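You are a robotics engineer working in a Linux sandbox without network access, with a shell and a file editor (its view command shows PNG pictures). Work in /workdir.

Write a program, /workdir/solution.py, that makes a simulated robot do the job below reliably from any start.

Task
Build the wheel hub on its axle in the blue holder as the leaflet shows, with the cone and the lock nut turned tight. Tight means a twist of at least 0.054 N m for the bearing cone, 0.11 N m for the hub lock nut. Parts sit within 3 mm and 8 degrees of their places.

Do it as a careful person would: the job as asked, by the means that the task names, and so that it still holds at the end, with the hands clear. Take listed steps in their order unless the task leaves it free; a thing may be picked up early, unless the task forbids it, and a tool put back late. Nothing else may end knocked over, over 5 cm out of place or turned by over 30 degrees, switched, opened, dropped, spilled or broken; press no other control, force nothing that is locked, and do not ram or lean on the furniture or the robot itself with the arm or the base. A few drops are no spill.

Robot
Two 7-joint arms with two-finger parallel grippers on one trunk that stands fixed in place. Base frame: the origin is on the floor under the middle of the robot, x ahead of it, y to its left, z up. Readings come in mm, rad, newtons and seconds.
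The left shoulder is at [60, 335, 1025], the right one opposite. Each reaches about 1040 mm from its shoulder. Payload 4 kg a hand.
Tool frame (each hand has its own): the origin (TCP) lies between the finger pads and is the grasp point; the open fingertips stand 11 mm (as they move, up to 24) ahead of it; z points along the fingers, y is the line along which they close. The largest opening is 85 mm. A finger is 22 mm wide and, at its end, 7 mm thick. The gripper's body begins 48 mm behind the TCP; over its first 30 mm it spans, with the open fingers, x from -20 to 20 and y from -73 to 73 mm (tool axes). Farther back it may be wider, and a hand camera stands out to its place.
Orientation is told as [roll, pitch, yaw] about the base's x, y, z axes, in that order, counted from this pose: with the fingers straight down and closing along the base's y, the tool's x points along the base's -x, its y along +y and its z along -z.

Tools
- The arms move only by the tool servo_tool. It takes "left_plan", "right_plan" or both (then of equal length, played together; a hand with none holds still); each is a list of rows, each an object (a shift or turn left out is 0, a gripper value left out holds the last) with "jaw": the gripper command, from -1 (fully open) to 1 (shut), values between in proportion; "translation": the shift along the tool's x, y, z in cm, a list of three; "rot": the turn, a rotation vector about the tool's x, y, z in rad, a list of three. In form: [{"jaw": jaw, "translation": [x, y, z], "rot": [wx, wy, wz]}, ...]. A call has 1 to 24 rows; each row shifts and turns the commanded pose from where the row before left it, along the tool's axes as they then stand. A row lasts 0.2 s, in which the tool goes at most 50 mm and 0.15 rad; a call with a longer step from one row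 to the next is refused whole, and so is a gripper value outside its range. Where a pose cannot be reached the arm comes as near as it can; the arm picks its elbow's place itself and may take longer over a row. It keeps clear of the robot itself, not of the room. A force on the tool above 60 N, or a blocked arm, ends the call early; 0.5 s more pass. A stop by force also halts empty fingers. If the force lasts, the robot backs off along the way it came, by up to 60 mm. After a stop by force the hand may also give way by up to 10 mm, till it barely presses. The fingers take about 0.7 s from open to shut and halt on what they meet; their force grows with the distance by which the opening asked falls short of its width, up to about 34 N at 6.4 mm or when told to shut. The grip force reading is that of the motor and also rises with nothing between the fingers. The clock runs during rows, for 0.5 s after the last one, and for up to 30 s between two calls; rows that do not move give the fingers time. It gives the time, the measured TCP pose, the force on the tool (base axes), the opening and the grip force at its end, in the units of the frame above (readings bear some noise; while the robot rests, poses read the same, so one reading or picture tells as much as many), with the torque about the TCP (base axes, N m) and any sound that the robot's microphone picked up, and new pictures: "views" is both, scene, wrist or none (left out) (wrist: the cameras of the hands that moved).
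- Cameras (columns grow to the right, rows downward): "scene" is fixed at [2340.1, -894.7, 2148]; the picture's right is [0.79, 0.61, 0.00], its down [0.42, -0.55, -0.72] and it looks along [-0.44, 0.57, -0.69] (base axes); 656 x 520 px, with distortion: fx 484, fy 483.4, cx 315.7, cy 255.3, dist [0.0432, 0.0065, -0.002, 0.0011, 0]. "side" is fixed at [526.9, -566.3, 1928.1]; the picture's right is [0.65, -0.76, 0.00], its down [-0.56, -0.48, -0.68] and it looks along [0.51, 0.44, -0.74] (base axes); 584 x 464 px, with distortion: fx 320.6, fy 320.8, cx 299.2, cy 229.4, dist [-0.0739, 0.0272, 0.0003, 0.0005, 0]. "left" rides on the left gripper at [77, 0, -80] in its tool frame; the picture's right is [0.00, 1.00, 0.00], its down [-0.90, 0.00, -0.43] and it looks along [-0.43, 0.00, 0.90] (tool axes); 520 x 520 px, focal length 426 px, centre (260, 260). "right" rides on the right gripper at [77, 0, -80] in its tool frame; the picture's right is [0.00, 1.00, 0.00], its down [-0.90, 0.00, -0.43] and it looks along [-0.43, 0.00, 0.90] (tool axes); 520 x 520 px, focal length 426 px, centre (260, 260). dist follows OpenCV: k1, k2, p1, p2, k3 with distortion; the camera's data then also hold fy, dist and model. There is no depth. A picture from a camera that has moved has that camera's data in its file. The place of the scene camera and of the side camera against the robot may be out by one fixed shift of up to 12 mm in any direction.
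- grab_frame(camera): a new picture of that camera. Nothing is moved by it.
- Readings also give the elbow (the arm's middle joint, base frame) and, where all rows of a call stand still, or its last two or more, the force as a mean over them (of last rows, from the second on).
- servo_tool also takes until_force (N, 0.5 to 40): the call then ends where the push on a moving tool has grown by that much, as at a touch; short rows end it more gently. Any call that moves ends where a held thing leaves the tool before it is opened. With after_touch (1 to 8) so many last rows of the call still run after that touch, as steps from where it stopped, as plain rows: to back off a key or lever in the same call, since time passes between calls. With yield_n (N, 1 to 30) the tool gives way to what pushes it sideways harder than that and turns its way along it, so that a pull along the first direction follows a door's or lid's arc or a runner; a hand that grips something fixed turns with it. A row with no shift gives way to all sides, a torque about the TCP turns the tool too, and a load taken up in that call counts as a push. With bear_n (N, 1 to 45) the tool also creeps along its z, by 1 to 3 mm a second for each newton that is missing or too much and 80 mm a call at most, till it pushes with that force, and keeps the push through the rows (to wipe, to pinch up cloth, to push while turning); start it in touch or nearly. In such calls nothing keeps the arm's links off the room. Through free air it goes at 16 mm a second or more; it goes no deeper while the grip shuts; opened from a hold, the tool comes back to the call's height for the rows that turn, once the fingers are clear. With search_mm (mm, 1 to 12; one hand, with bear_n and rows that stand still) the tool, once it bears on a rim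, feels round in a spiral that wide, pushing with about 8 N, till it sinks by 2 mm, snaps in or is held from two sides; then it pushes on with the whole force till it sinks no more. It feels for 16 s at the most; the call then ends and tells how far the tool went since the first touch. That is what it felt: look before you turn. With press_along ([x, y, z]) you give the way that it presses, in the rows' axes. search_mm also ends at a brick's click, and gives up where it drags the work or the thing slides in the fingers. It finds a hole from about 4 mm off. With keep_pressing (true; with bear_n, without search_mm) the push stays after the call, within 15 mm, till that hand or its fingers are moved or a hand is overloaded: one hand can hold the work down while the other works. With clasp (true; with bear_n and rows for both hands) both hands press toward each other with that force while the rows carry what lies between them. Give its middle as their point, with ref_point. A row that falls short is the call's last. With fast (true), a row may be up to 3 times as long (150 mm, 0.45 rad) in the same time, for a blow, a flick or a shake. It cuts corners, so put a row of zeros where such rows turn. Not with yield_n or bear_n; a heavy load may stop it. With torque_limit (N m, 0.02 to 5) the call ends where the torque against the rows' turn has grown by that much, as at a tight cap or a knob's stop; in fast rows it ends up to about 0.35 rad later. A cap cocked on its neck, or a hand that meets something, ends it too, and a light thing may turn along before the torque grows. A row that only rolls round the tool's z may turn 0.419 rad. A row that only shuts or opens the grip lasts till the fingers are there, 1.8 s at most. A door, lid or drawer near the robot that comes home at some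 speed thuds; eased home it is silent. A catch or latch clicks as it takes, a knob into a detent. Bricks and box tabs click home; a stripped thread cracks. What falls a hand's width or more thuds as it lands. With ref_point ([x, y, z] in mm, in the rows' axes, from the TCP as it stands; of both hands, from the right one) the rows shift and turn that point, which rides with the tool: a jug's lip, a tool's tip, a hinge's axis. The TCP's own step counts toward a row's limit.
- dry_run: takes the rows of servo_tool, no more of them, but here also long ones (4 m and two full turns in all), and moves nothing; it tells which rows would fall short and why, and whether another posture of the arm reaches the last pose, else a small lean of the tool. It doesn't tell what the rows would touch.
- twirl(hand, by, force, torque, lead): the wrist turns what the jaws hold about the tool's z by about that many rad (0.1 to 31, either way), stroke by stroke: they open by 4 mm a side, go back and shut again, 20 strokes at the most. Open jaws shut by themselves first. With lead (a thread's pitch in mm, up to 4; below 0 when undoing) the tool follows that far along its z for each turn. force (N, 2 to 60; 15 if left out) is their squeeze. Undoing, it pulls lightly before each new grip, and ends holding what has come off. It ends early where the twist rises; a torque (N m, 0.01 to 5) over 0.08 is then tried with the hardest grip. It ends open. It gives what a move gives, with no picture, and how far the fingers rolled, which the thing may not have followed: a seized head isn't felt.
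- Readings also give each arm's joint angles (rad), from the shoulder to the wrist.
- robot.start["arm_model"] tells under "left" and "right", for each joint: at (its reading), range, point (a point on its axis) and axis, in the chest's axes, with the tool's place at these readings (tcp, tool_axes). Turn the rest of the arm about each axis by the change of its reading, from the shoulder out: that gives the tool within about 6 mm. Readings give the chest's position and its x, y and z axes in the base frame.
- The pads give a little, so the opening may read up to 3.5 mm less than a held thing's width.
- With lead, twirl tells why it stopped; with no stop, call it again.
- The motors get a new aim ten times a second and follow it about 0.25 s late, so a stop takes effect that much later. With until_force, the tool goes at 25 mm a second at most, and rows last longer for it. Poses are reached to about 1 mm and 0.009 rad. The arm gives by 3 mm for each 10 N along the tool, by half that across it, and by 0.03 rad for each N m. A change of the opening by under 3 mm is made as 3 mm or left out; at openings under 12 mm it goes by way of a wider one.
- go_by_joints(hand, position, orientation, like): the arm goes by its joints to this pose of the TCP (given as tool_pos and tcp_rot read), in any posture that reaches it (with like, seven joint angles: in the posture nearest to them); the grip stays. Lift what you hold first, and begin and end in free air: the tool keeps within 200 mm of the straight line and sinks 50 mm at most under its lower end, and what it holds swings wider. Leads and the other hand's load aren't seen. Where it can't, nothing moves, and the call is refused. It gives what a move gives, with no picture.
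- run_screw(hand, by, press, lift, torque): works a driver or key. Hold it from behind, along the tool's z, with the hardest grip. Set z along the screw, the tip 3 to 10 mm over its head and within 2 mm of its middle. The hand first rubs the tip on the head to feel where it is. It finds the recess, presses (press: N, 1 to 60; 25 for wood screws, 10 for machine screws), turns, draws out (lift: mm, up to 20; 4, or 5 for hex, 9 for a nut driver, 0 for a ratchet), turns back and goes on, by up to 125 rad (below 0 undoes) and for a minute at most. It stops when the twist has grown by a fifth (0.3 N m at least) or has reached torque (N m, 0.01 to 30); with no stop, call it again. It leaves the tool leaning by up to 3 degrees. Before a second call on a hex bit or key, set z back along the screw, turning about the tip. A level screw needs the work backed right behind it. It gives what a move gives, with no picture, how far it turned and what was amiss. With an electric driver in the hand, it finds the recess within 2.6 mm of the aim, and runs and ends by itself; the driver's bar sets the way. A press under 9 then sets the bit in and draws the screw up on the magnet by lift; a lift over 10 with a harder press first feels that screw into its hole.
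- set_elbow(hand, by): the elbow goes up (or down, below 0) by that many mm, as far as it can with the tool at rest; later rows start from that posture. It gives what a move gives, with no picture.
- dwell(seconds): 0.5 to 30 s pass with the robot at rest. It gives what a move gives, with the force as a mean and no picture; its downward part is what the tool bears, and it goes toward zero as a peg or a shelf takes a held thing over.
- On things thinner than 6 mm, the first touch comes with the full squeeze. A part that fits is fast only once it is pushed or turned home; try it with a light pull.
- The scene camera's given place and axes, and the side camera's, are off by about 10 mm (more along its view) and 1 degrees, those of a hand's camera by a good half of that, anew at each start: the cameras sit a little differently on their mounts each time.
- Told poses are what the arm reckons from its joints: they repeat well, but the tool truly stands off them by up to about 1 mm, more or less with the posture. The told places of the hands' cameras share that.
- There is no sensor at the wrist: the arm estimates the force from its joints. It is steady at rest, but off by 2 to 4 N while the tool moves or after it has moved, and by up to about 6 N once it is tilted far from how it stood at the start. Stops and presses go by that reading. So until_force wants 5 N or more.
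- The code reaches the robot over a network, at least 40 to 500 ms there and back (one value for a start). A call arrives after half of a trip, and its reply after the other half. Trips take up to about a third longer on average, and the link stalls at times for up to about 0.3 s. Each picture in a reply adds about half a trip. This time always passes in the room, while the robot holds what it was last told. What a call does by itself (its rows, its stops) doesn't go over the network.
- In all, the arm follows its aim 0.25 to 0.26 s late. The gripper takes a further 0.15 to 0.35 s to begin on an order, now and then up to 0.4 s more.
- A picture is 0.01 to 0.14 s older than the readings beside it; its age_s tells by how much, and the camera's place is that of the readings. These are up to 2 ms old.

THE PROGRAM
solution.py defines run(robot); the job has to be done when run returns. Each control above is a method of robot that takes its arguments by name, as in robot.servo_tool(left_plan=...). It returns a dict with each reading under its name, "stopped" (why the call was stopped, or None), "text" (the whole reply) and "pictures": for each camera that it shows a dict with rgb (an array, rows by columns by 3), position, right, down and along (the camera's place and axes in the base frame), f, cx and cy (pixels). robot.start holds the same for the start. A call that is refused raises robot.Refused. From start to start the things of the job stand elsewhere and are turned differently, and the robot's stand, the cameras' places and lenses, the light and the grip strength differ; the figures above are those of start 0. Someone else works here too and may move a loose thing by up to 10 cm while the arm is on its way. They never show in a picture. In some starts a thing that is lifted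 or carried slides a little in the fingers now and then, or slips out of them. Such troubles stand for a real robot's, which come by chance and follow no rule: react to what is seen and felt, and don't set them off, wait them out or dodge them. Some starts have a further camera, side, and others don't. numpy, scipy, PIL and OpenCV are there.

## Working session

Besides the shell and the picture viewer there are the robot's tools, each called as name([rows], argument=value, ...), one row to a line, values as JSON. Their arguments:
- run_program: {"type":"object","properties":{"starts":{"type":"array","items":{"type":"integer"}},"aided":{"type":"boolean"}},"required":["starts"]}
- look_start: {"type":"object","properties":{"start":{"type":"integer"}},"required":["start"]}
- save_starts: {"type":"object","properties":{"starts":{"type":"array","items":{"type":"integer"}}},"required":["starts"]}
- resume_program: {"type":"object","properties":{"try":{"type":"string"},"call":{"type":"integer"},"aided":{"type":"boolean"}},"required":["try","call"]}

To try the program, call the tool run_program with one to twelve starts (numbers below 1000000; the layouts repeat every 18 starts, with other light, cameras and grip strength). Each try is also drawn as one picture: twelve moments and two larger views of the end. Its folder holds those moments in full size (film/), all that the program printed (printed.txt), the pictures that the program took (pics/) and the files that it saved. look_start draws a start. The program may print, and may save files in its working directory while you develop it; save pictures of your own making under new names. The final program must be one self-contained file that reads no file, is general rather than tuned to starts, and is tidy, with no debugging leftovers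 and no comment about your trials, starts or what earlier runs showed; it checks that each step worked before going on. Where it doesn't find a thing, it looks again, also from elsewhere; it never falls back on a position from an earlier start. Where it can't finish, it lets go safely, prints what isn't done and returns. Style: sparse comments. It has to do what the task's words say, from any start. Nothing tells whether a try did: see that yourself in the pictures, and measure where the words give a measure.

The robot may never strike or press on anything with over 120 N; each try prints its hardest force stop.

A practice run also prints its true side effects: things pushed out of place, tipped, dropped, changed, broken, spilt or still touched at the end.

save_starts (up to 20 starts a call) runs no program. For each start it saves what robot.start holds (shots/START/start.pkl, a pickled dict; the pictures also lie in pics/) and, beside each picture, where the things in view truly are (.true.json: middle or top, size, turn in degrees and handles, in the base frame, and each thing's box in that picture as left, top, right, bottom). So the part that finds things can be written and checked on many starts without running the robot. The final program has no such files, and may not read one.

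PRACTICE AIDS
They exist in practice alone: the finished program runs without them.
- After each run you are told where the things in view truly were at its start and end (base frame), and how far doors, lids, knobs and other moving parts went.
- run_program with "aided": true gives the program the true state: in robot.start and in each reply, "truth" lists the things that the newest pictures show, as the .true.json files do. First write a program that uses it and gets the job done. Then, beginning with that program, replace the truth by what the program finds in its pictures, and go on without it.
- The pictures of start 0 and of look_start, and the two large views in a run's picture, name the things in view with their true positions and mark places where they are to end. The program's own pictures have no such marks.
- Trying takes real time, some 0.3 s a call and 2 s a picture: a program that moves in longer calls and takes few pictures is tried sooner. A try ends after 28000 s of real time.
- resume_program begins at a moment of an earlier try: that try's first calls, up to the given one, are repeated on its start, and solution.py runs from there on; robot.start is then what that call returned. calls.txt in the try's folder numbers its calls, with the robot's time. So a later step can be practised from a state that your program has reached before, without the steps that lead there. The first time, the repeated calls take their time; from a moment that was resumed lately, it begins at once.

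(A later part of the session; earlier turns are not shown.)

```bash
cd /workdir; cat p1_geo.py p2_see.py
```

```text
"""Builds the wheel hub on its axle with the left arm, guided by that hand's camera and by touch."""
import itertools
from collections import namedtuple
from contextlib import suppress

import cv2
import numpy as np
from scipy.optimize import least_squares
from scipy.spatial.transform import Rotation

UP = np.array([0.0, 0.0, 1.0])
SHOULDER = np.array([60.0, 335.0, 1025.0])
DOWN_POSE = np.diag([-1.0, 1.0, -1.0])
CAMERA_AT = np.array([77.0, 0.0, -80.0])
CAMERA_AXES = np.array([[0, -0.9031, -0.4295], [1, 0, 0], [0, -0.4295, 0.9031]])
# At this tilt the camera looks straight down, and the axle passes between it and the gripper's body.
LEAN = 0.47


# Geometry

def turn(vector):
    return Rotation.from_rotvec(vector).as_matrix()


def attitude(yaw, tilt):
    """Tool axes. A tilt above 0 swings the fingers toward the camera's side."""
    return turn([0, 0, yaw]) @ turn([0, tilt, 0]) @ DOWN_POSE


def outward(point):
    """The yaw that puts the camera on the side away from the shoulder."""
    return np.arctan2(point[1] - SHOULDER[1], point[0] - SHOULDER[0]) + np.pi


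def wrap(angle, period=2 * np.pi):
    return (angle + period / 2) % period - period / 2


def unit(v):
    return v / (np.linalg.norm(v, axis=-1, keepdims=True) + 1e-9)


def heading_vector(angle):
    return np.array([np.cos(angle), np.sin(angle), 0.0])


def apart(a, b):
    return np.linalg.norm((a - b)[..., :2], axis=-1)


def ramp(x, low, high):
    return np.clip((x - low) / (high - low), 0, 1)


def grid(span, step):
    axes = [np.arange(-round(s / step), round(s / step) + 1.0) * step for s in span]
    return np.stack(np.meshgrid(*axes, indexing="ij"), -1).reshape(-1, 3)


def tip_ahead(opening):
    return float(np.interp(opening, [0, 18, 32, 45, 65, 85], [23.8, 23.6, 22.8, 21.2, 17.0, 10.5]))


# An outline is a pair of arrays: points, and the direction of the edge at each.

def circle(radius, z, n=40):
    a = np.arange(n) * 2 * np.pi / n
    c, s = np.cos(a), np.sin(a)
    return np.c_[radius * c, radius * s, np.full(n, z)], np.c_[-s, c, 0 * c]


def joined(*outlines):
    return tuple(np.vstack(a) for a in zip(*outlines))


def circles(*sizes):
    return joined(*[circle(*size) for size in sizes])


def lines(*ends, n=8):
    ends = np.array(ends, float)
    points = [a + (b - a) * t for a, b in ends for t in (np.arange(n) + 0.5) / n]
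    return np.array(points), np.repeat([(b - a) / np.linalg.norm(b - a) for a, b in ends], n, axis=0)


def polygon(corners, n=8):
    return lines(*zip(corners, corners[1:] + corners[:1]), n=n)


def rectangle(length, width, z, x=0.0, n=8):
    return polygon([(x + a * length / 2, b * width / 2, z) for a, b in ((1, 1), (-1, 1), (-1, -1), (1, -1))], n)


def hexagon(across, z):
    return polygon([heading_vector((k + 0.5) * np.pi / 3) * across / np.sqrt(3) + z * UP for k in range(6)])


def flanks(toward, *spans):
    """The sides of upright cylinders (radius, bottom, top), as seen from the given direction."""
    side = heading_vector(np.arctan2(toward[1], toward[0]) + np.pi / 2)
    return lines(*[(s * r * side + low * UP, s * r * side + high * UP) for r, low, high in spans for s in (-1, 1)], n=12)


def turned(outline, axes):
    return tuple(a @ axes.T for a in outline)


# Seeing

COLOURS = {
    "any": lambda light, warm, green: 1,
    "steel": lambda light, warm, green: ramp(warm, -0.08, -0.2) * ramp(warm, -0.8, -0.6),
    "iron": lambda light, warm, green: COLOURS["steel"](light, warm, green) * ramp(light, 0.1, -0.2),
    "paper": lambda light, warm, green: COLOURS["steel"](light, warm, green) * ramp(light, -0.6, -0.4),
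    "black": lambda light, warm, green: ramp(light, -0.4, -1.0) * ramp(warm, 0.3, 0.1),
    "orange": lambda light, warm, green: ramp(warm, 0.18, 0.32) * ramp(green, 0.02, -0.03),
    "brass": lambda light, warm, green: ramp(warm, 0.2, 0.4) * ramp(green, 0.08, 0.15),
    "wood": lambda light, warm, green: ramp(warm, -0.14, -0.08) * ramp(green, 0.02, 0.04),
    "bench": lambda light, warm, green: ramp(warm, -0.14, -0.08) * ramp(warm, 0.28, 0.2),
    "bare": lambda light, warm, green: ramp(np.abs(warm), 0.14, 0.07) * ramp(green, 0.04, 0.02)}


class Camera:
    """What is learnt about the hand's camera: its true seat, and the colour it gives the bench."""

    def __init__(self):
        self.mount = np.zeros(6)
        self.bench_colour = None


class View:
    def __init__(self, picture, camera, opening):
        self.rgb, self.camera, self.opening = picture["rgb"], camera, opening
        self.f, self.centre = picture["f"], np.array([picture["cx"], picture["cy"]], float)
        self.told_at = np.array(picture["position"], float)
        self.told_axes = np.array([picture["right"], picture["down"], picture["along"]], float).T
        self.tool_axes = Rotation.from_matrix(self.told_axes @ CAMERA_AXES.T).as_matrix()
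        self.tcp = self.told_at - self.tool_axes @ CAMERA_AT
        r, g, b = np.moveaxis(np.log(self.rgb.astype(np.float32) + 12), -1, 0)
        self.logs = np.dstack([(r + 2 * g + b) / 4, r - b, g - (r + b) / 2])
        self.cache = {}
        self.remount()
        self.clear = self.unhidden()

    def remount(self):
        self.at = self.told_at + self.told_axes @ self.camera.mount[:3]
        self.axes = self.told_axes @ turn(self.camera.mount[3:])

    def project(self, points):
        q = (points - self.at) @ self.axes
        return self.centre + self.f * q[..., :2] / np.maximum(q[..., 2:], 1e-3)

    def on_plane(self, pixels, z):
        xy = (np.asarray(pixels, float) - self.centre) / self.f
        rays = np.concatenate([xy, np.ones_like(xy[..., :1])], -1) @ self.axes.T
        return self.at + rays * (z - self.at[2]) / rays[..., 2:]

    def gradients(self, blur):
        if blur not in self.cache:
            image = cv2.GaussianBlur(self.logs * np.float32([1, 1.5, 2]), (0, 0), blur)
            self.cache[blur] = [cv2.Sobel(image, -1, i, 1 - i, scale=np.hypot(blur, 1) * 2.5 / 8) for i in (1, 0)]
        return self.cache[blur]

    def unhidden(self):
        """1 where the fingers do not hide the scene."""
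        mask = np.ones(self.rgb.shape[:2], np.uint8)
        half, tip = self.opening / 2, tip_ahead(self.opening)
        for side in (-1, 1):
            for x, outer, near, far in ((12, half + 9, tip + 1, tip - 40), (20, half + 32, tip - 40, -60)):
                corners = np.array(list(itertools.product((-x, x), (side * half, side * outer), (near, far))))
                pixels = self.project(self.tcp + corners @ self.tool_axes.T)
                cv2.fillConvexPoly(mask, cv2.convexHull(pixels.astype(np.int32)), 0)
        return mask

    def tint(self, colour):
        """How well each pixel has the named colour, judged against that of the bench; 0 on the fingers."""
        if colour.startswith("not "):
            return self.clear - self.tint(colour[4:])
        if colour not in self.cache:
            channels = np.moveaxis(cv2.GaussianBlur(self.logs, (0, 0), 0.7) - self.camera.bench_colour, -1, 0)
            self.cache[colour] = np.float32(COLOURS[colour](*channels) * self.clear)
        return self.cache[colour]

    def shade(self, colour, points):
        return sample(self.tint(colour), self.project(points))

    def share(self, colour, places, points):
        return self.shade(colour, places[:, None] + points).mean(1)

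    def looks(self, points):
        """Colour and graininess at each point, for comparing pictures taken at different times."""
        soft = cv2.GaussianBlur(self.logs, (0, 0), 2.5)
        grain = np.abs(cv2.GaussianBlur(self.logs[..., 0], (0, 0), 0.8) - soft[..., 0])
        image = np.dstack([soft - np.median(soft, axis=(0, 1)), 5 * cv2.GaussianBlur(grain, (0, 0), 2.5)])
        return sample(image, self.project(points))

    def edges(self, points, tangents, blur):
        """Edge strength at the points, across the tangents, from 0 to 1."""
        pixels = self.project(points)
        t = unit(self.project(points + 0.2 * tangents) - pixels)
        gx, gy = (sample(g, pixels) for g in self.gradients(blur))
        across = np.linalg.norm(gx * t[..., 1:] - gy * t[..., :1], axis=-1)
        along = np.linalg.norm(gx * t[..., :1] + gy * t[..., 1:], axis=-1)
        strength = np.maximum(across - along, 0)
        return strength / (strength + 0.3)

    def fit(self, outline, places, blur):
        return self.edges(places[:, None] + outline[0], outline[1], blur).mean(1)


def sample(image, pixels):
    flat = np.clip(pixels.reshape(-1, 2), -9, 9999).astype(np.float32)
    block = np.resize(flat, (-(-len(flat) // 1024), 1024, 2))
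    values = cv2.remap(image, block, None, cv2.INTER_LINEAR)
    return values.reshape((-1,) + image.shape[2:])[:len(flat)].reshape(pixels.shape[:-1] + image.shape[2:])


def locate(views, outline, guess, span, axes=np.eye(3), pull=0.0):
    """The place within `span` of the guess where the outline fits best, and its score. Each mm off costs `pull`."""
    place, span = np.array(guess, float), np.array(span, float)
    outlines = [turned(outline((v.at - place) @ axes) if callable(outline) else outline, axes) for v in views]
    for step, blur in ((1.2, 1.8), (0.5, 1.0), (0.15, 0.8)):
        places = place + grid(span, step) @ axes.T
        score = np.mean([v.fit(o, places, blur) for v, o in zip(views, outlines)], axis=0)
        score -= pull * np.linalg.norm(places - guess, axis=1)
        place, span = places[score.argmax()], (span > 0) * step * 1.2
    return place, score.max()


def best_turn(views, outline, place, angles):
    scores = [sum(v.fit(turned(outline, turn(a * UP)), place[None], 1.2)[0] for v in views) for a in angles]
    return angles[int(np.argmax(scores))]


def calibrate(views, camera, bench):
    """Sets the camera's seat from the grain of the bench; gives the bench's height and the matches that agree."""
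    sift = cv2.SIFT_create(1200, contrastThreshold=0.008)
    features = [sift.detectAndCompute(cv2.cvtColor(v.rgb, cv2.COLOR_RGB2GRAY), v.clear) for v in views]
    pairs = []
    for (a, (keys_a, codes_a)), (b, (keys_b, codes_b)) in itertools.combinations(zip(views, features), 2):
        if min(len(keys_a), len(keys_b)) > 2:
            good = [m for m, n in cv2.BFMatcher().knnMatch(codes_a, codes_b, k=2) if m.distance < 0.75 * n.distance]
            pixels = np.reshape([keys_a[m.queryIdx].pt + keys_b[m.trainIdx].pt for m in good], (-1, 4)) - 0.25
            pairs.append((a, pixels[:, :2], b, pixels[:, 2:]))

    def gaps(x):
        camera.mount = x[:6]
        for v in views:
            v.remount()
        return np.vstack([(a.on_plane(p, x[6]) - b.on_plane(q, x[6]))[:, :2] for a, p, b, q in pairs])

    x, unit = np.r_[camera.mount, bench], np.array([5, 5, 5, 0.01, 0.01, 0.01, 10])
    for limit in (30, 5, 1.5):
        near = np.linalg.norm(gaps(x), axis=1) < limit
        x = least_squares(lambda y: np.r_[gaps(y)[near].ravel(), 0.1 * (y / unit)[:6]], x,
                          loss="cauchy", f_scale=limit / 4, x_scale=unit).x
    return x[6], int((np.linalg.norm(gaps(x), axis=1) < 1).sum())


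def spot_holder(views, bench):
    """Rough middle and heading of the blue plate, or None."""
    found = []
    for v in views:
        warm = cv2.GaussianBlur(v.logs[..., 1], (0, 0), 1)
        blue = cv2.morphologyEx(np.uint8(warm < -0.4), cv2.MORPH_CLOSE, np.ones((3, 3)))
        for contour in cv2.findContours(blue, cv2.RETR_EXTERNAL, cv2.CHAIN_APPROX_SIMPLE)[0]:
            hull = cv2.convexHull(contour)
            flat = np.float32(v.on_plane(hull[:, 0], bench + 10)[:, :2])
            if 3000 < cv2.contourArea(flat) < 13000:
                inside = cv2.fillConvexPoly(np.zeros_like(blue), hull, 1)
                around = np.median(warm[cv2.dilate(inside, np.ones((17, 17))) > inside])
                middle, (a, b), angle = cv2.minAreaRect(flat)
                misfit = abs(max(a, b) - 110) + abs(min(a, b) - 70)
                if around > 0.12:
                    score = blue[inside > 0].mean() - misfit / 100
                    found.append((score, np.r_[middle, bench], np.radians(angle + 90 * (a < b))))
    return max(found, key=lambda f: f[0])[1:] if found else None


def find_boards(views, middle):
    """The (middle, length, width, heading) of each wooden board round about the given point of their level."""
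    places = grid([420, 420, 0], 2) + middle
    wood = sum(v.shade("wood", places) for v in views) / (sum(v.shade("any", places) for v in views) + 0.1)
    wood = cv2.morphologyEx(np.uint8(cv2.blur(wood.reshape(421, 421).T, (3, 3)) > 0.5), cv2.MORPH_OPEN, np.ones((5, 5)))
    boxes = [cv2.minAreaRect(c * 2) for c in cv2.findContours(wood, cv2.RETR_EXTERNAL, cv2.CHAIN_APPROX_SIMPLE)[0]
             if cv2.contourArea(c * 2) > 2000]
    return [(places[0] + [x, y, 0], a + 2, b + 2, np.radians(angle)) for (x, y), (a, b), angle in boxes]


def find_leaflet(views, bench, heading):
    """Points on the tent-shaped leaflet, which stands along the bench, fitted from one of the paper's corners."""
    corners = []
    for v in views:
        paper = cv2.morphologyEx(np.uint8(v.tint("paper") > 0.5), cv2.MORPH_OPEN, np.ones((3, 3)))
        beside = cv2.blur(v.tint("bench"), (25, 25), borderType=cv2.BORDER_CONSTANT)
        for contour in cv2.findContours(paper, cv2.RETR_EXTERNAL, cv2.CHAIN_APPROX_SIMPLE)[0]:
            if cv2.contourArea(contour) > 1500:
                pixels = cv2.approxPolyDP(cv2.convexHull(contour), 12, True)[:, 0]
                corners += [v.on_plane(p, bench) for p in pixels if beside[p[1], p[0]] > 0.55]
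    rim = lines(*[((x, y, 0), end) for y in (0, 193) for x, end in
                  ((0, (210, y, 0)), (210, (420, y, 0)), (0, (0, 96.5, 265)), (420, (420, 96.5, 265)))])
    x, y, _ = grid([210, 96, 0], 12).T
    faces = np.c_[x + 210, y + 96.5, 265 - np.abs(y) * 265 / 96.5]
    inner = faces[(np.abs(x) < 195) & (faces[:, 2] > 10)][::5]
    best, points, corners = 0.0, np.zeros((0, 3)), np.array(corners)
    for yaw, ends, sides in itertools.product(np.arange(-0.6, 0.6, 0.025) if len(corners) else [], (-1, 1), (-1, 1)):
        axes = turn((heading + yaw) * UP) * [ends, sides, 1]
        score = sum(v.fit(turned(rim, axes), corners, 1.8) + 0.3 * v.share("paper", corners, inner @ axes.T)
                    - 2 * v.share("bench", corners, inner @ axes.T) for v in views)
        if score.max() > best:
            best, points = score.max(), faces @ axes.T + corners[score.argmax()]
    return points


# The parts. Heights count from a part's foot.

class Part:
    """A turned part, made of cylinders (radius, bottom, top). It is `width` wide at the height `grip`, where
    the fingers take it. From above it shows its `outline`, and its colour at the height `face`."""

    def __init__(self, name, colour, width, grip, hole, face, outline, cylinders):
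        self.name, self.colour, self.outline = name, colour, outline
        self.width, self.grip, self.hole = width, grip, hole
        self.radius, self.height = max(c[0] for c in cylinders), cylinders[0][1] + cylinders[-1][2]
        self.cylinders = np.array(cylinders) - [0, self.height / 2, self.height / 2]
        self.reversible = [c[0] for c in cylinders] == [c[0] for c in cylinders[::-1]]
        self.face = circles(*[(hole + (width / 2 - hole) * t, face, 12) for t in (0.35, 0.7)])[0]
        self.rims, self.tangents = self.skin(0, 2.5)
        self.inside, self.around = self.skin(-1.2, 6)[0], self.skin(2.5, 5)[0]
        rays = [np.array([np.sin(a), 0, np.cos(a)]) for a in np.linspace(0, np.pi, 37)]
        steps = np.arange(0.5, 60, 0.5)[:, None]
        self.shown = np.array([self.misses(self.rims, steps * ray, -0.3) for ray in rays])
        self.beside = np.array([self.misses(self.around, np.r_[steps, -steps] * ray, 1.5) for ray in rays])

    def skin(self, grown, spacing):
        """The rims and flanks about the part's middle, for an eye on the side of +x."""
        rims = [(r + grown, z) for r, low, high in self.cylinders for z in (low - grown, high + grown)]
        rims += [(self.hole - grown, s * (self.cylinders[-1, 2] + min(grown, 0))) for s in (-1, 1) if self.hole]
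        sides = [lines(((0, s * (r + grown), low), (0, s * (r + grown), high)), n=int((high - low) / spacing) + 1)
                 for r, low, high in self.cylinders for s in (-1, 1)]
        return joined(*sides, *[circle(r, z, int(min(r, 14) * 6 / spacing) + 2) for r, z in rims])

    def misses(self, points, steps, grown):
        x, y, z = np.moveaxis(points[:, None] + steps, -1, 0)
        r = np.hypot(x, y)
        hits = [(r < radius + grown) & (z > low - grown) & (z < high + grown) for radius, low, high in self.cylinders]
        return ~(np.any(hits, 0) & (r >= self.hole - grown)).any(1)

    def rims_from(self, toward):
        shown = self.shown[round(np.arccos(unit(toward)[2]) * 36 / np.pi)]
        outline = self.rims[shown] + self.height / 2 * UP, self.tangents[shown]
        return turned(outline, turn(np.arctan2(toward[1], toward[0]) * UP))

    def below(self, axes):
        """How far the part reaches under its middle."""
        (r, low, high), up = self.cylinders.T, axes[..., 2:]
        return (r * np.sqrt(np.maximum(1 - up ** 2, 0)) - np.minimum(low * up, high * up)).max(-1)

    def likeness(self, view, middles, axes, blur):
        """How well the colour and, given a blur, the edges in the picture fit each pose."""
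        toward = unit(view.at - middles)
        side = unit(np.cross(axes, toward))
        frames = np.stack([np.cross(side, axes), side, axes], 1)
        polar = np.round(np.arccos((axes * toward).sum(1)) * 36 / np.pi).astype(int)
        inside = view.shade(self.colour, middles[:, None] + self.inside @ frames)
        around = 1 - view.shade("not " + self.colour, middles[:, None] + self.around @ frames)
        halves = [inside[:, side * self.inside[:, 2] >= 0].mean(1) for side in (-1, 1)]
        score = np.minimum(*halves) - 1.3 * np.average(around, 1, self.beside[polar])
        if blur:
            edges = view.edges(middles[:, None] + self.rims @ frames, self.tangents @ frames, blur)
            score += 2 * np.average(edges, 1, self.shown[polar])
        return score


def axle_outline(toward):
    return joined(circles((4.3, 146), (10.5, 37), (10.5, 28.5)), flanks(toward, (4, 55, 93), (4.4, 98, 144)))


def tip_outline(toward):
    return joined(circle(4.3, 0), flanks(toward, (4.4, -15, -1)))


AXLE = Part("axle", "iron", 9, 131, 0, 146, axle_outline,
            [(4.3, 0, 17), (9.2, 17, 28.5), (10.5, 28.5, 37), (8.25, 37, 42.5), (6.2, 42.5, 50.5), (4.3, 50.5, 146)])
RING = Part("dust ring", "orange", 32, 2.5, 8.5, 5, circles((16, 5), (8.5, 5)), [(16, 0, 5)])
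CAGE = Part("ball cage", "steel", 28, 3.5, 7, 4, circles((14, 4), (7, 4)), [(14, 2.5, 4.5)])
SHELL = Part("hub shell", "steel", 56, 55.5, 6.5, 57, circles((28, 57, 80), (6.6, 56), (18.5, 66)),
             [(19, 0, 9), (28, 9, 12), (13.5, 12, 54), (28, 54, 57), (19, 57, 66)])
CONE = Part("bearing cone", "steel", 21, 18, 4.8, 22, circles((10.4, 22), (4.7, 22)),
            [(5.9, 0, 8), (8.25, 8, 13.5), (10.5, 13.5, 22)])
SPACER = Part("brass spacer", "brass", 18, 2.5, 4.9, 5, circles((8.8, 5), (4.9, 5)), [(8.8, 0, 5)])
NUT = Part("lock nut", "steel", 17.4, 4, 4.9, 8, circles((8.9, 8), (4.8, 8)), [(9.1, 0, 8)])
LEAST_LIKENESS = {AXLE: 0.8, RING: 1.4, CAGE: 1.2, SHELL: 0.8, CONE: 1.05, SPACER: 1.4, NUT: 1.0}
SHAFT = np.arange(55, 140, 12)[:, None] * UP
HOLDER_TOP = joined(circle(5, 42.5), *[rectangle(6.5, 23.5, 49, x) for x in (-12.2, 12.2)])
HOLDER = joined(HOLDER_TOP, rectangle(109, 69, 10, n=16))
# Parts stand on the bench, on a board or plate, or on a peg.
LEVELS = np.array([0.0, 10.0, 18.0])


def find_standing(views, part, middle, span, bench):
    """The places of such parts that stand upright within `span` of the middle, the surest first."""
    if part is AXLE:
        colour, inside, around = "black", SHAFT, circles(*[(11, z, 4) for z in SHAFT[:, 2]])[0]
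    else:
        colour, inside, around = part.colour, part.face, circle(part.radius * 1.15 + 2.5, part.face[0, 2], 16)[0]

    def shade(view, places):
        share = view.share(colour, places, inside) - view.share(colour, places, around)
        if part in (CONE, NUT):
            deep = view.share("black", places, circles((0.5, part.height, 2), (2.5, part.height, 6))[0])
            share *= 1 - 0.6 * np.abs(deep - (part is CONE))
        return share

    step = max(2.5, part.width / 7)
    heights = [9] if span > 200 else LEVELS
    places = np.vstack([grid([span, span, 0], step) + [*middle[:2], bench + z] for z in heights])
    seen = np.array([v.share("any", places, inside[::3]) > 0.7 for v in views])
    rough, found = sum(shade(v, places) * s for v, s in zip(views, seen)) / (seen.sum(0) + 0.3), []
    while rough.max() > 0.2 and len(found) < 6:
        best = rough.argmax()
        rough[apart(places, places[best]) < max(15, part.width * 0.75)] = 0
        seeing = list(itertools.compress(views, seen[:, best]))
        place, fit = locate(seeing, part.outline, places[best], [step, step, 9 * (len(seeing) > 1)])
        found.append((fit * np.mean([shade(v, place[None])[0] for v in seeing]), place))
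        debug("cand", part.name, place, fit, found[-1][0], len(seeing))
    found.sort(key=lambda f: -f[0])
    return [place for score, place in found if score > (0.08 if part is AXLE else 0.22)]


def find_anyhow(views, part, middle, span, ground):
    """The score, middle and axis of the likeliest such part on the `ground` near the middle, however it lies."""
    rng, size = np.random.default_rng(0), max(part.radius, part.height / 2)

    def mean(score, middles):
        seen = [v.shade("any", middles) for v in views]
        return sum(w * score(v) for w, v in zip(seen, views) if w.any()) / (sum(seen) + 0.3)

    def sunk(middles, axes):
        lowest = np.maximum(ground.bench + part.below(axes), ground.under(middles) + min(part.grip, part.width / 2.5))
        return lowest - 2 - middles[:, 2]

    def judge(middles, axes, blur):
        unsteady = ramp(middles[:, 2] - ground.under(middles), 35, 80) * (axes[:, 2] < 0.99)
        return (mean(lambda v: part.likeness(v, middles, axes, blur), middles) - unsteady
                - 0.1 * np.maximum(sunk(middles, axes), 0))

    spots = np.vstack([grid([span, span, 0], 4) + [*middle[:2], ground.bench + z] for z in (5, 20, 35)])
    disc, halo = circles((part.width * 0.4, 0, 8), (part.width * 0.25, 0, 4))[0], circle(part.width * 0.75 + 6, 0, 12)[0]
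    odds = mean(lambda v: v.share(part.colour, spots, disc) - 1.3 + 1.3 * v.share("not " + part.colour, spots, halo), spots)
    odds = np.maximum(odds * (ground.under(spots) < spots[:, 2]), 0.01) ** 3
    axes = unit(rng.normal(size=(60000, 3)))
    axes[::8] = UP
    middles = spots[rng.choice(len(spots), len(axes), p=odds / odds.sum())] + rng.uniform(-1, 1, axes.shape) * [2, 2, 6]
    middles += axes * rng.uniform(-1, 1, (len(axes), 1)) * max(0, part.height / 2 - part.radius)
    resting = np.argsort(np.abs(sunk(middles, axes) + 11) > 12, kind="stable")[:6000]
    middles, axes = middles[resting], axes[resting]
    scores = judge(middles, axes, 0)
    for step, keep in zip(np.geomspace(3, 0.2, 16), np.geomspace(80, 3, 16).astype(int)):
        best = np.argsort(-scores)[:keep]
        noise = rng.normal(size=(2, keep, 30, 3)) * step * (np.arange(30) > 0)[:, None]
        middles, axes = middles[best, None] + noise[0], unit(axes[best, None] + noise[1] / size)
        scores = judge(middles.reshape(-1, 3), axes.reshape(-1, 3), 1.8 if step > 0.6 else 1.0).reshape(keep, 30)
        best = np.arange(keep), scores.argmax(1)
        scores, middles, axes = scores[best], middles[best], axes[best]
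    return max(zip(scores, middles, axes), key=lambda found: found[0])
```

```bash
cd /workdir; cat p3_arm.py; sed -n 1,330p p4_job.py
```

```text
# Moving

class Arm:
    """One arm. Its yaw is kept unwrapped, so that the last joint stays within its range."""

    def __init__(self, robot, side):
        self.robot, self.side = robot, side
        self.jaw = float(np.clip(1 - 2 * robot.start[side + "_opening"] / 85, -1, 1))
        self.note(robot.start)
        self.resync()

    def note(self, reply):
        self.stopped = reply["stopped"]
        self.pos = np.array(reply[self.side + "_tool_pos"], float)
        self.axes = Rotation.from_euler("xyz", reply[self.side + "_tcp_rot"]).as_matrix() @ DOWN_POSE
        self.opening = reply[self.side + "_opening"]
        self.joints = reply[self.side + "_joint angles"]

    def resync(self):
        """Takes the measured pose as the commanded one."""
        self.aim, self.aim_axes = self.pos.copy(), self.axes.copy()
        _, self.tilt, yaw = Rotation.from_matrix(self.axes @ DOWN_POSE).as_euler("xyz")
        about = outward(self.pos) - self.joints[6] - self.joints[4] * np.cos(self.joints[5])
        self.yaw = about + wrap(yaw - about)

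    def play(self, rows, **options):
        for i in range(0, len(rows), 24):
            self.note(self.robot.servo_tool(**{self.side + "_plan": rows[i:i + 24]}, **options))
            if self.stopped:
                break

    def follow(self, poses, step=40.0, **options):
        """Goes through the poses (position, yaw, tilt); tells whether it came to the last."""
        rows = []
        for pos, yaw, tilt in poses:
            askew = Rotation.from_matrix(attitude(self.yaw, self.tilt).T @ self.aim_axes).as_rotvec()
            angle = np.hypot(yaw - self.yaw, tilt - self.tilt) + np.linalg.norm(askew)
            n = int(max(1, np.ceil(np.linalg.norm(pos - self.aim) / step), np.ceil(angle / 0.14)))
            axes = [attitude(self.yaw + (yaw - self.yaw) * t, self.tilt + (tilt - self.tilt) * t)
                    @ turn(askew * (1 - t)) for t in np.linspace(0, 1, n + 1)]
            rows += [{"jaw": self.jaw, "rot": Rotation.from_matrix(a.T @ b).as_rotvec().tolist(),
                      "translation": (a.T @ (pos - self.aim) / n / 10).tolist()} for a, b in zip(axes, axes[1:])]
            self.aim, self.aim_axes, self.yaw, self.tilt = np.array(pos, float), axes[-1], yaw, tilt
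        self.play(rows + [{"jaw": self.jaw}] * (0 if options else 2), **options)
        askew = Rotation.from_matrix(self.axes.T @ self.aim_axes).magnitude()
        if self.stopped or np.linalg.norm(self.pos - self.aim) > 4 or askew > 0.06:
            self.resync()
            return False
        return True

    def move(self, pos, yaw=None, tilt=None, step=40.0, **options):
        pose = np.array(pos, float), self.yaw if yaw is None else yaw, self.tilt if tilt is None else tilt
        return self.follow([pose], step, **options)

    def settle(self, where, goal):
        """Brings a point of the tool to its goal, against the arm's small sticking."""
        for _ in range(4):
            error = goal - self.pos - self.axes @ where
            if np.linalg.norm(error) < 0.45:
                break
            self.move(self.aim + error * (0.8 if np.linalg.norm(error) < 2 else 1), step=10)

    def wound_up(self):
        return abs(self.joints[2]) > 2.2 or abs(self.joints[4]) > 2.6 or abs(self.joints[0]) > 2.4

    def unwind(self, pos):
        """Goes by the joints to the plain posture with the fingers down at `pos`."""
        azimuth = outward(pos) - np.pi
        with suppress(self.robot.Refused):
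            self.note(self.robot.go_by_joints(hand=self.side, position=pos.tolist(), orientation=[0, 0, wrap(outward(pos))],
                                              like=[-azimuth, 0.4, 0, 1.3, 0, 1.4, 0]))
        self.resync()

    def grip(self, opening):
        self.jaw = float(np.clip(1 - 2 * opening / 85, -1, 1))
        self.play([{"jaw": self.jaw}] * 3)
        return self.opening


def hand_points(opening):
    """Points on the fingers, the gripper, its camera and the wrist, in the tool's axes."""
    half, tip = opening / 2, tip_ahead(opening)
    boxes = [((-11, 11), (half, half + 7.5), (tip - 20, tip), 4),
             ((-11, 11), (half, half + 13), (tip - 40, tip - 20), 7),
             ((-19, 19), (half - 5, min(half + 33, 73)), (tip - 62, tip - 40), 10),
             ((-20, 20), (0, 62 + half / 4), (-95, -48), 14),
             ((-57, 40), (0, 45), (-320, -80), 25),
             ((40, 103), (0, 17), (-130, -72), 15),
             ((40, 82), (0, 46), (-175, -140), 20)]
    points = np.vstack([list(itertools.product(*[np.linspace(a, b, int((b - a) / step) + 2) for a, b in sides]))
                        for *sides, step in boxes])
    return np.vstack([points, points * [1, -1, 1]])


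def wrist_at(pos, yaw, tilt):
    """The place of the wrist, from the shoulder."""
    return pos - 310 * attitude(yaw, tilt)[:, 2] - SHOULDER


def strain(pos, yaw, tilt):
    """How awkward a pose is for the left arm: 0 is easy, 100 is out of reach."""
    wrist = wrist_at(pos, yaw, tilt)
    reach = np.linalg.norm(wrist)
    slope = np.arcsin(wrist[2] / reach) - np.arccos(np.clip((reach ** 2 - 78200) / (629 * reach), -1, 1))
    forearm = np.cos(slope) * heading_vector(np.arctan2(wrist[1], wrist[0])) + np.sin(slope) * UP
    bend = np.arccos(forearm @ attitude(yaw, tilt)[:, 2])
    spin = abs(yaw - outward(pos))
    return (100 * (ramp(reach, 712, 738) + ramp(reach, 285, 245) + ramp(bend, 1.9, 2.05) + ramp(spin, 2.5, 3.0))
            + 15 * ramp(bend, 0.4, 0.1) + 2 * spin + max(0, reach - 738))


class Relief:
    """A height map of the bench, made of upright cylinders (x, y, radius, top) widened by a margin."""

    def __init__(self, cylinders, bench, margin):
        self.bench, self.corner = bench, np.array([-300.0, -800.0])
        self.heights = np.full((2200, 1800), bench, np.float32)
        for x, y, radius, top in sorted(cylinders, key=lambda c: c[3]):
            middle = np.round(([x, y] - self.corner) * 16).astype(int)
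            cv2.circle(self.heights, middle.tolist(), int((radius + margin) * 16), float(top), -1, shift=4)

    def under(self, points):
        column, row = np.round(points[:, :2] - self.corner).astype(int).T
        return self.heights[np.clip(row, 0, 2199), np.clip(column, 0, 1799)]

    def depth(self, points):
        """How deep the points reach into what stands there; below 0 if they are clear of it."""
        return (self.under(points) - points[:, 2]).max()


# The job

# Each step: the part, the height of its foot over the axle's lower end once it is on, the height at which
# the fingers let it go, and how much too high it may then show.
STEPS = [(AXLE, 0, 0, 2.5), (RING, 37, 37, 3), (CAGE, 42.5, 47, 6), (SHELL, 39.7, 39.7, 3), (CAGE, 96, 110.5, 15),
         (RING, 103, 111.5, 15), (CONE, 99, 99, 9), (SPACER, 117, 122.5, 4), (NUT, 128, 128, 4)]
# The turns that bring a part home at 1 mm a turn, the twist that is asked for, and the least that will do.
THREADS = {CONE: (4, 0.14, 0.085), NUT: (6, 0.18, 0.13)}
# Tilts of the hand, and what it costs to hold a part upright at each: for the holder, for a place far down
# the axle, or for one near its tip. Above 100 the part has to be put down and taken anew.
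STEEP = [-0.85, -0.7, 0, 0.25, LEAN, 0.6], [150, 50, 0, 15, 30, 150]
DEEP = [-3.2, -0.5, -0.25, 0, 0.25, LEAN, 0.65, 1.6, 1.8, 3.2], [400, 100, 70, 40, 45, 0, 20, 60, 100, 400]
SHALLOW = [-3.2, -0.5, -0.25, 0, LEAN, 0.65, 1.6, 1.8, 3.2], [400, 70, 25, 10, 0, 4, 50, 100, 400]
PICKING_TILTS = -0.5, -0.25, 0, 0.25, LEAN, 0.65, 0.9

Grasp = namedtuple("Grasp", "cost pos yaw tilt axis grip clash")


class Unfinished(Exception):
    pass


class Slipped(Exception):
    pass


class Item:
    """A loose part: where its middle is, and which way its axis points."""

    def __init__(self, part, middle, axis=UP):
        self.part, self.middle, self.axis = part, middle, axis

    def cylinders(self):
        part, rise = self.part, self.part.radius * np.hypot(*self.axis[:2])
        steps = np.linspace(-0.5, 0.5, int(part.height / 10) + 2)[:, None] * part.height
        return [(x, y, part.radius, z + rise) for x, y, z in self.middle + steps * self.axis]


def standing(part, foot):
    return Item(part, foot + part.height / 2 * UP)


def slab(middle, length, width, heading):
    points = grid([length / 2 - 5, width / 2 - 5, 0], 5)
    points[:, :2] *= [length / 2 - 5, width / 2 - 5] / np.maximum(points[:, :2].max(0), 1)
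    return [(x, y, 5, z) for x, y, z in middle + points @ turn(heading * UP).T]


class Job:
    def __init__(self, robot):
        self.robot, self.arm, self.camera = robot, Arm(robot, "left"), Camera()
        self.bench, self.todo, self.held = 750.0, list(STEPS), None
        self.fixed, self.boards, self.pegs, self.stack, self.loose = [], [], [], [], []
        # Once a part has been missed or dropped, parts are no longer taken to stand upright.
        self.upset = False

    # Getting about

    def obstacles(self, without=None):
        pegs = [peg for peg in self.pegs if not without or apart(np.array(peg[:3]), without.middle) > 3]
        return self.fixed + self.boards + pegs + [c for item in self.loose if item is not without for c in item.cylinders()]

    def relief(self, margin, without=None):
        return Relief(self.obstacles(without) + self.stack, self.bench, margin)

    def riding(self):
        """Points on the hand and on what it holds, in the tool's axes."""
        points = hand_points(self.arm.opening)
        if not self.held:
            return points
        return np.vstack([points, self.foot + (self.held.around + self.held.height / 2 * UP) @ self.part_axes.T])

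    def easy_yaw(self, point, goal, tilt, about, extra=lambda yaw: 0, step=0.25):
        """A yaw near `about` at which a point of the tool is at the goal with little strain and room round the hand."""
        relief, points = Relief(self.obstacles(), self.bench, 15), hand_points(self.arm.opening)

        def cost(yaw):
            axes = attitude(yaw, tilt)
            pos = goal - axes @ point
            return strain(pos, yaw, tilt) + 3 * abs(yaw - about) + 2 * max(0, relief.depth(pos + points @ axes.T))

        yaws = [yaw for yaw in about + step * np.arange(-24, 25) if abs(yaw - outward(goal)) < 2.4]
        return min(yaws, key=lambda yaw: cost(yaw) + extra(yaw))

    def check_hold(self):
        if self.held and (self.arm.opening < 3 or "left the tool" in (self.arm.stopped or "")):
            raise Slipped

    def travel(self, pos, yaw, tilt):
        """Goes to the pose, rising over what stands in the way."""
        if not self.arm.wound_up():
            arrived = self.pass_over(pos, yaw, tilt)
            if self.arm.stopped or np.linalg.norm(self.arm.pos - pos) < 40 or strain(pos, yaw, tilt) > 50:
                return arrived
        self.unwind()
        return self.pass_over(pos, yaw, tilt)

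    def pass_over(self, pos, yaw, tilt):
        arm, relief, points = self.arm, self.relief(16), self.riding()
        n = int(max(apart(pos, arm.aim) / 10, abs(yaw - arm.yaw) / 0.07, abs(tilt - arm.tilt) / 0.07)) + 2
        path, yaws, tilts = (np.linspace(a, b, n) for a, b in ((arm.aim, pos), (arm.yaw, yaw), (arm.tilt, tilt)))
        reach = np.array([np.linalg.norm(wrist_at(*pose)) for pose in zip(path, yaws, tilts)])
        path += 1.2 * np.maximum(reach - max(705, reach[0], reach[-1]), 0)[:, None] * heading_vector(outward(pos))
        need = [p[2] + relief.depth(p + points @ attitude(y, t).T) + 14 for p, y, t in zip(path, yaws, tilts)]
        steps = np.abs(np.arange(n) - np.arange(n)[:, None])
        path[:, 2] = np.maximum(path[:, 2], (need - 12 * np.maximum(steps - 2, 0)).max(1))
        poses = [(path[i], yaws[i], tilts[i]) for i in sorted({*range(0, n, 2), n - 1})] + [(pos, yaw, tilt)]
        if path[0, 2] > arm.aim[2] + 10:
            arm.follow(poses[:1], 25)
            self.check_hold()
        arrived = arm.follow(poses[1:])
        self.check_hold()
        return arrived

    def unwind(self):
        """Brings the arm's joints back from near their ends, high over the bench."""
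        pos = SHOULDER + 560 * heading_vector(outward(self.holder) - np.pi - 0.2) + 60 * UP
        debug("UNWIND", np.array(self.arm.joints))
        self.arm.move([*self.arm.aim[:2], max(self.arm.aim[2], pos[2])], step=25)
        self.pass_over(pos, self.arm.yaw, self.arm.tilt)
        self.arm.unwind(pos)
        self.check_hold()

    def picture(self):
        return View(self.robot.grab_frame(camera="left")["pictures"]["left"], self.camera, self.arm.opening)

    def look(self, eye, yaw, tilt):
        """A picture with the camera at `eye`, or as little above it as is safe."""
        axes = attitude(yaw, tilt)
        pos = eye - axes @ CAMERA_AT
        pos[2] += max(0, self.relief(16).depth(pos + self.riding() @ axes.T) + 14)
        self.travel(pos, yaw, tilt)
        return self.picture()

    def inspect(self, target, yaw, tilt, distance=170, shifts=((40, 45), (40, -45))):
        """Close pictures of a point, with the camera shifted back and to the side."""
        axes = attitude(yaw, tilt)
        eye = target - axes @ CAMERA_AXES[:, 2] * distance
        return [self.look(eye + turn(yaw * UP) @ [back * tilt / LEAN, side, 0], yaw, tilt) for back, side in shifts]

    # Finding things

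    def overview(self, across=0):
        self.arm.grip(85)
        self.above = []
        for along in (270, 110, -50, -210):
            eye = self.holder + turn(self.heading * UP) @ [along, across, 410 - 0.4 * abs(across)]
            self.above.append(self.look(eye, outward(eye), LEAN))

    def find_holder(self):
        """Sees roughly where the holder is; gives the pictures."""
        arm = self.arm
        views = [View(self.robot.start["pictures"]["left"], self.camera, arm.opening)]
        arm.move([*arm.aim[:2], max(arm.aim[2], 1055)])
        for angle in (-0.4, 0.4, 1.0, -0.9):
            if spot_holder(views, self.bench):
                break
            pos = SHOULDER + 600 * heading_vector(angle) + 35 * UP
            arm.move(pos, outward(pos), LEAN)
            views.append(self.picture())
        if not spot_holder(views, self.bench):
            raise Unfinished("the blue holder is not in sight")
        middle, _ = spot_holder(views, self.bench)
        pos = SHOULDER + min(610, apart(middle, SHOULDER)) * heading_vector(outward(middle) - np.pi) + 30 * UP
        for spin in np.array([2.2, 1.1, 0]) * np.sign(arm.yaw - outward(arm.aim)):
            arm.move(pos, outward(pos) + spin, 0)
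            views.append(self.picture())
        self.holder, heading = spot_holder(views, self.bench)
        left = outward(self.holder) - np.pi / 2
        self.heading = left + wrap(heading - left, np.pi)
        return views

    def map_bench(self):
        views = self.find_holder()
        self.overview()
        views += self.above
        self.bench, agreeing = calibrate(views, self.camera, self.bench)
        if agreeing < 100:
            raise Unfinished("the hand's camera could not be calibrated")
        pixels = np.vstack([v.logs[::4, ::4].reshape(-1, 3) for v in self.above])
        self.camera.bench_colour = np.median(pixels[pixels[:, 1] > 0.15], axis=0)
        self.holder, _ = spot_holder(views, self.bench)
        for span in (14, 2):
            self.holder, fit = locate(self.above[1:], HOLDER, self.holder, [span, span, 0], turn(self.heading * UP))
            self.heading = best_turn(self.above[1:], HOLDER, self.holder, self.heading + np.arange(-0.12, 0.12, 0.01))
        debug("holder", self.holder, fit, np.degrees(self.heading), self.camera.mount, agreeing)
        if fit < 0.2:
            raise Unfinished("the holder's jaws were not made out")
        self.fixed = [(x, y, 9, z + 12) for x, y, z in find_leaflet(views, self.bench, self.heading)]
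        self.fixed += slab(self.holder + 10 * UP, 110, 70, self.heading) + [(*self.holder[:2], 19, self.bench + 49)]
        for bolt in itertools.product((-45, 45), (-25, 25), [0]):
            self.fixed.append((*(self.holder + turn(self.heading * UP) @ bolt)[:2], 5.5, self.bench + 13))
        self.take_stock()

    def wanted(self, part):
        return sum(step[0] is part for step in self.todo)

    def known(self, part):
        return [item for item in self.loose if item.part is part]

    def take_stock(self, mistaken=()):
        """Maps the boards and the parts that stand upright, favouring the places where they were before."""
        self.boards = [c for board in find_boards(self.above, self.holder + 10 * UP) for c in slab(*board)]
        fixed, before, self.loose = Relief(self.fixed, self.bench, 3), self.loose, []
        for part in dict.fromkeys(step[0] for step in self.todo):
            places = [p for p in find_standing(self.above, part, self.holder, 420, self.bench)
                      if fixed.depth(p[None]) < 20 and all(apart(p, wrong) > 15 for wrong in mistaken)]
            places.sort(key=lambda p: sum(1 - 2 * (i.part is part) for i in before if apart(p, i.middle) < 10))
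            self.loose += [standing(part, p) for p in places[:self.wanted(part)]]
        debug("stock", [(i.part.name, i.middle.round().tolist()) for i in self.loose])

    def ground(self, mistaken, without=None):
        """What a lost part may lie on. It is not looked for where other things are known to be."""
        others = [(x, y, r + 3, z + 15) for item in self.loose if item is not without for x, y, r, z in item.cylinders()]
        return Relief(self.fixed + self.boards + self.stack + others
                      + [(x, y, 20, self.bench + 200) for x, y, _ in mistaken], self.bench, -2)

    def search(self, part, across, mistaken):
        """Looks over the whole bench for such parts; gives those found, or just one that has fallen over."""
        self.upset = True
        self.overview(across)
        if not across:
            self.take_stock(mistaken)
        if len(self.known(part)) < self.wanted(part):
            score, middle, axis = find_anyhow(self.above, part, self.holder, 420, self.ground(mistaken))
            debug("search", part.name, score, middle, axis)
            if score > 0.6:
                self.loose.append(Item(part, middle, axis))
                return self.loose[-1:]
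        return self.known(part)

    def free_spot(self):
        """A place on the bare bench, in easy reach and with room round it."""
        spots, things = self.holder + grid([240, 240, 0], 15), np.array(self.obstacles() + self.stack)
        bare = sum(weight * np.max([v.share("bare", spots, grid([size, size, 0], size / 5)) for v in self.above], 0)
                   for size, weight in ((35, 400), (70, 100)))
        room = [(apart(spot, things[:, :3]) - things[:, 2] - 0.3 * (things[:, 3] - self.bench)).min() for spot in spots]
        reach = [strain(spot + 50 * UP, outward(spot), 0.0) for spot in spots]
        return spots[np.argmax(bare + 2 * np.minimum(room, 100) - reach - 0.05 * apart(spots, self.holder))]

    def close_look(self, item, yaw, tilt, mistaken):
        """Measures the item from near by; gives the pictures, or None if it is not there."""
        part = item.part
        self.arm.grip(max(60, part.width + 24))
        if self.upset:
            distance = 160 + 1.5 * max(part.radius, part.height / 2)
            for _ in range(2):
                guess, yaw = item.middle, self.easy_yaw(CAMERA_AT, item.middle + distance * UP, LEAN, yaw)
                views = self.inspect(guess, yaw, LEAN, distance, ((40, 50), (40, -50), (-40, 0)))
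                score, middle, axis = find_anyhow(views, part, guess, 25 + part.height / 2, self.ground(mistaken, item))
                debug("lies", part.name, score, middle, axis)
                item.middle, item.axis = middle, -axis if part.reversible and axis[2] < 0 else axis
                if apart(middle, guess) < 25 or score < 0.75 * LEAST_LIKENESS[part]:
                    break
            if score < LEAST_LIKENESS[part]:
                return None
            foot = middle - part.height / 2 * UP
            if item.axis[2] < 0.99 or np.abs(self.bench + LEVELS - foot[2]).min() > 3:
                return views
        else:
            target = item.middle + (37 if part is AXLE else part.face[0, 2] - part.height / 2) * UP
            views = self.inspect(target, yaw, tilt, 200 if part is AXLE else 160 + 1.5 * part.radius)
            places = [p for p in find_standing(views, part, item.middle, 40, self.bench) if apart(p, item.middle) < 20]
            if not places:
                return None
            foot = places[0]
        foot[2] = self.bench + LEVELS[np.abs(self.bench + LEVELS - foot[2]).argmin()]
        item.middle, item.axis = locate(views, part.outline, foot, [2.5, 2.5, 0])[0] + part.height / 2 * UP, UP
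        return views

    def measure_holder(self):
        self.arm.grip(60)
        views = self.inspect(self.holder + 44 * UP, outward(self.holder), 0.0)
        self.holder, fit = locate(views, HOLDER_TOP, self.holder, [3, 3, 0], turn(self.heading * UP))
        debug("bore", self.holder, fit)
        self.base = self.holder + 27 * UP
        self.tip = self.base + AXLE.height * UP
        self.hub_yaw = self.easy_yaw(np.zeros(3), self.tip, LEAN, outward(self.tip))
        self.view_hub()

    def view_hub(self):
        self.arm.grip(60)
        self.hub_views = self.inspect(self.base + 121 * UP, self.hub_yaw, LEAN, 185)

    def on_axis(self, height):
        return self.base + (self.tip - self.base) * height / AXLE.height

    def measure_hub(self, part, seat):
        """Measures the axle's tip anew, and gives the place of the part that came on last."""
        tip, fit = locate(self.hub_views, tip_outline, self.base + AXLE.height * UP, [3, 3, 6 if part is AXLE else 3])
        debug("tip", tip - self.base, fit)
        self.upright = fit > 0.28
        if self.upright:
            self.tip[:2] = tip[:2]
        place, fit = locate(self.hub_views, part.outline, self.on_axis(seat + 4), [3, 3, 8])
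        debug("seen", part.name, place - self.on_axis(seat), fit)
        return place

    # Picking up

    def pinches(self, part, tilt):
        """Where the part may lie on the pads, in the tool's axes, and what each place costs. The best comes first."""
        best = np.clip(-3 * tilt / LEAN, -4, 4), {AXLE: 12, SHELL: 11}.get(part, 5)
        across, depth = np.array(list(itertools.product((best[0], -7, 7, -9.6, 9.6), (best[1], 4, 3, 1.8, 1.2)))).T
        costs = (1.5 * abs(across - best[0]) + 2 * (best[1] - depth)
                 + 50 * ramp(np.minimum(depth, 11 - abs(across)), 3.5, 0))
        return np.c_[across, 0 * depth, tip_ahead(part.width) - depth], costs

    def plan_grip(self, item, tilt_costs, failed, flats=None):
        """The best grasp that leaves the part's axis square to the line along which the fingers close."""
        part, middle = item.part, item.middle
        tight, roomy = self.relief(2, item), self.relief(9, item)
        points = np.vstack([hand_points(part.width + gap) for gap in (0, 14)])
        yaws = outward(middle) + np.arange(-21, 22) * np.pi / 24
        if flats is not None:
            yaws = np.unique(np.round(yaws - wrap(yaws + np.pi / 2 - flats, np.pi / 3), 3))
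        elif item.axis is not UP:
            yaws -= wrap(yaws[0] - np.arctan2(item.axis[1], item.axis[0]), np.pi / 24)
        grips = (100, 70, part.grip) if part is AXLE and item.axis[2] < 0.7 else (part.grip,)
        ways = []
        for yaw, tilt, sign in itertools.product(yaws, PICKING_TILTS, (1, -1)[:1 + part.reversible]):
            ahead, aside, up = sign * item.axis @ turn(yaw * UP)
            cost = np.interp(wrap(tilt - np.arctan2(ahead, up)), *tilt_costs) + 400 * max(0, abs(aside) - 0.06)
            cost += strain(middle + (grips[0] - part.height / 2) * sign * item.axis + 35 * UP, yaw, tilt)
            cost += sum(25 * ramp(abs(yaw - other), 0.7, 0.2) for other in failed)
            ways += [(cost + 5 * i, yaw, tilt, sign, grip) for i, grip in enumerate(grips)]
        best = None
        for cost, yaw, tilt, sign, grip in sorted(ways):
            if best and cost > best.cost:
```

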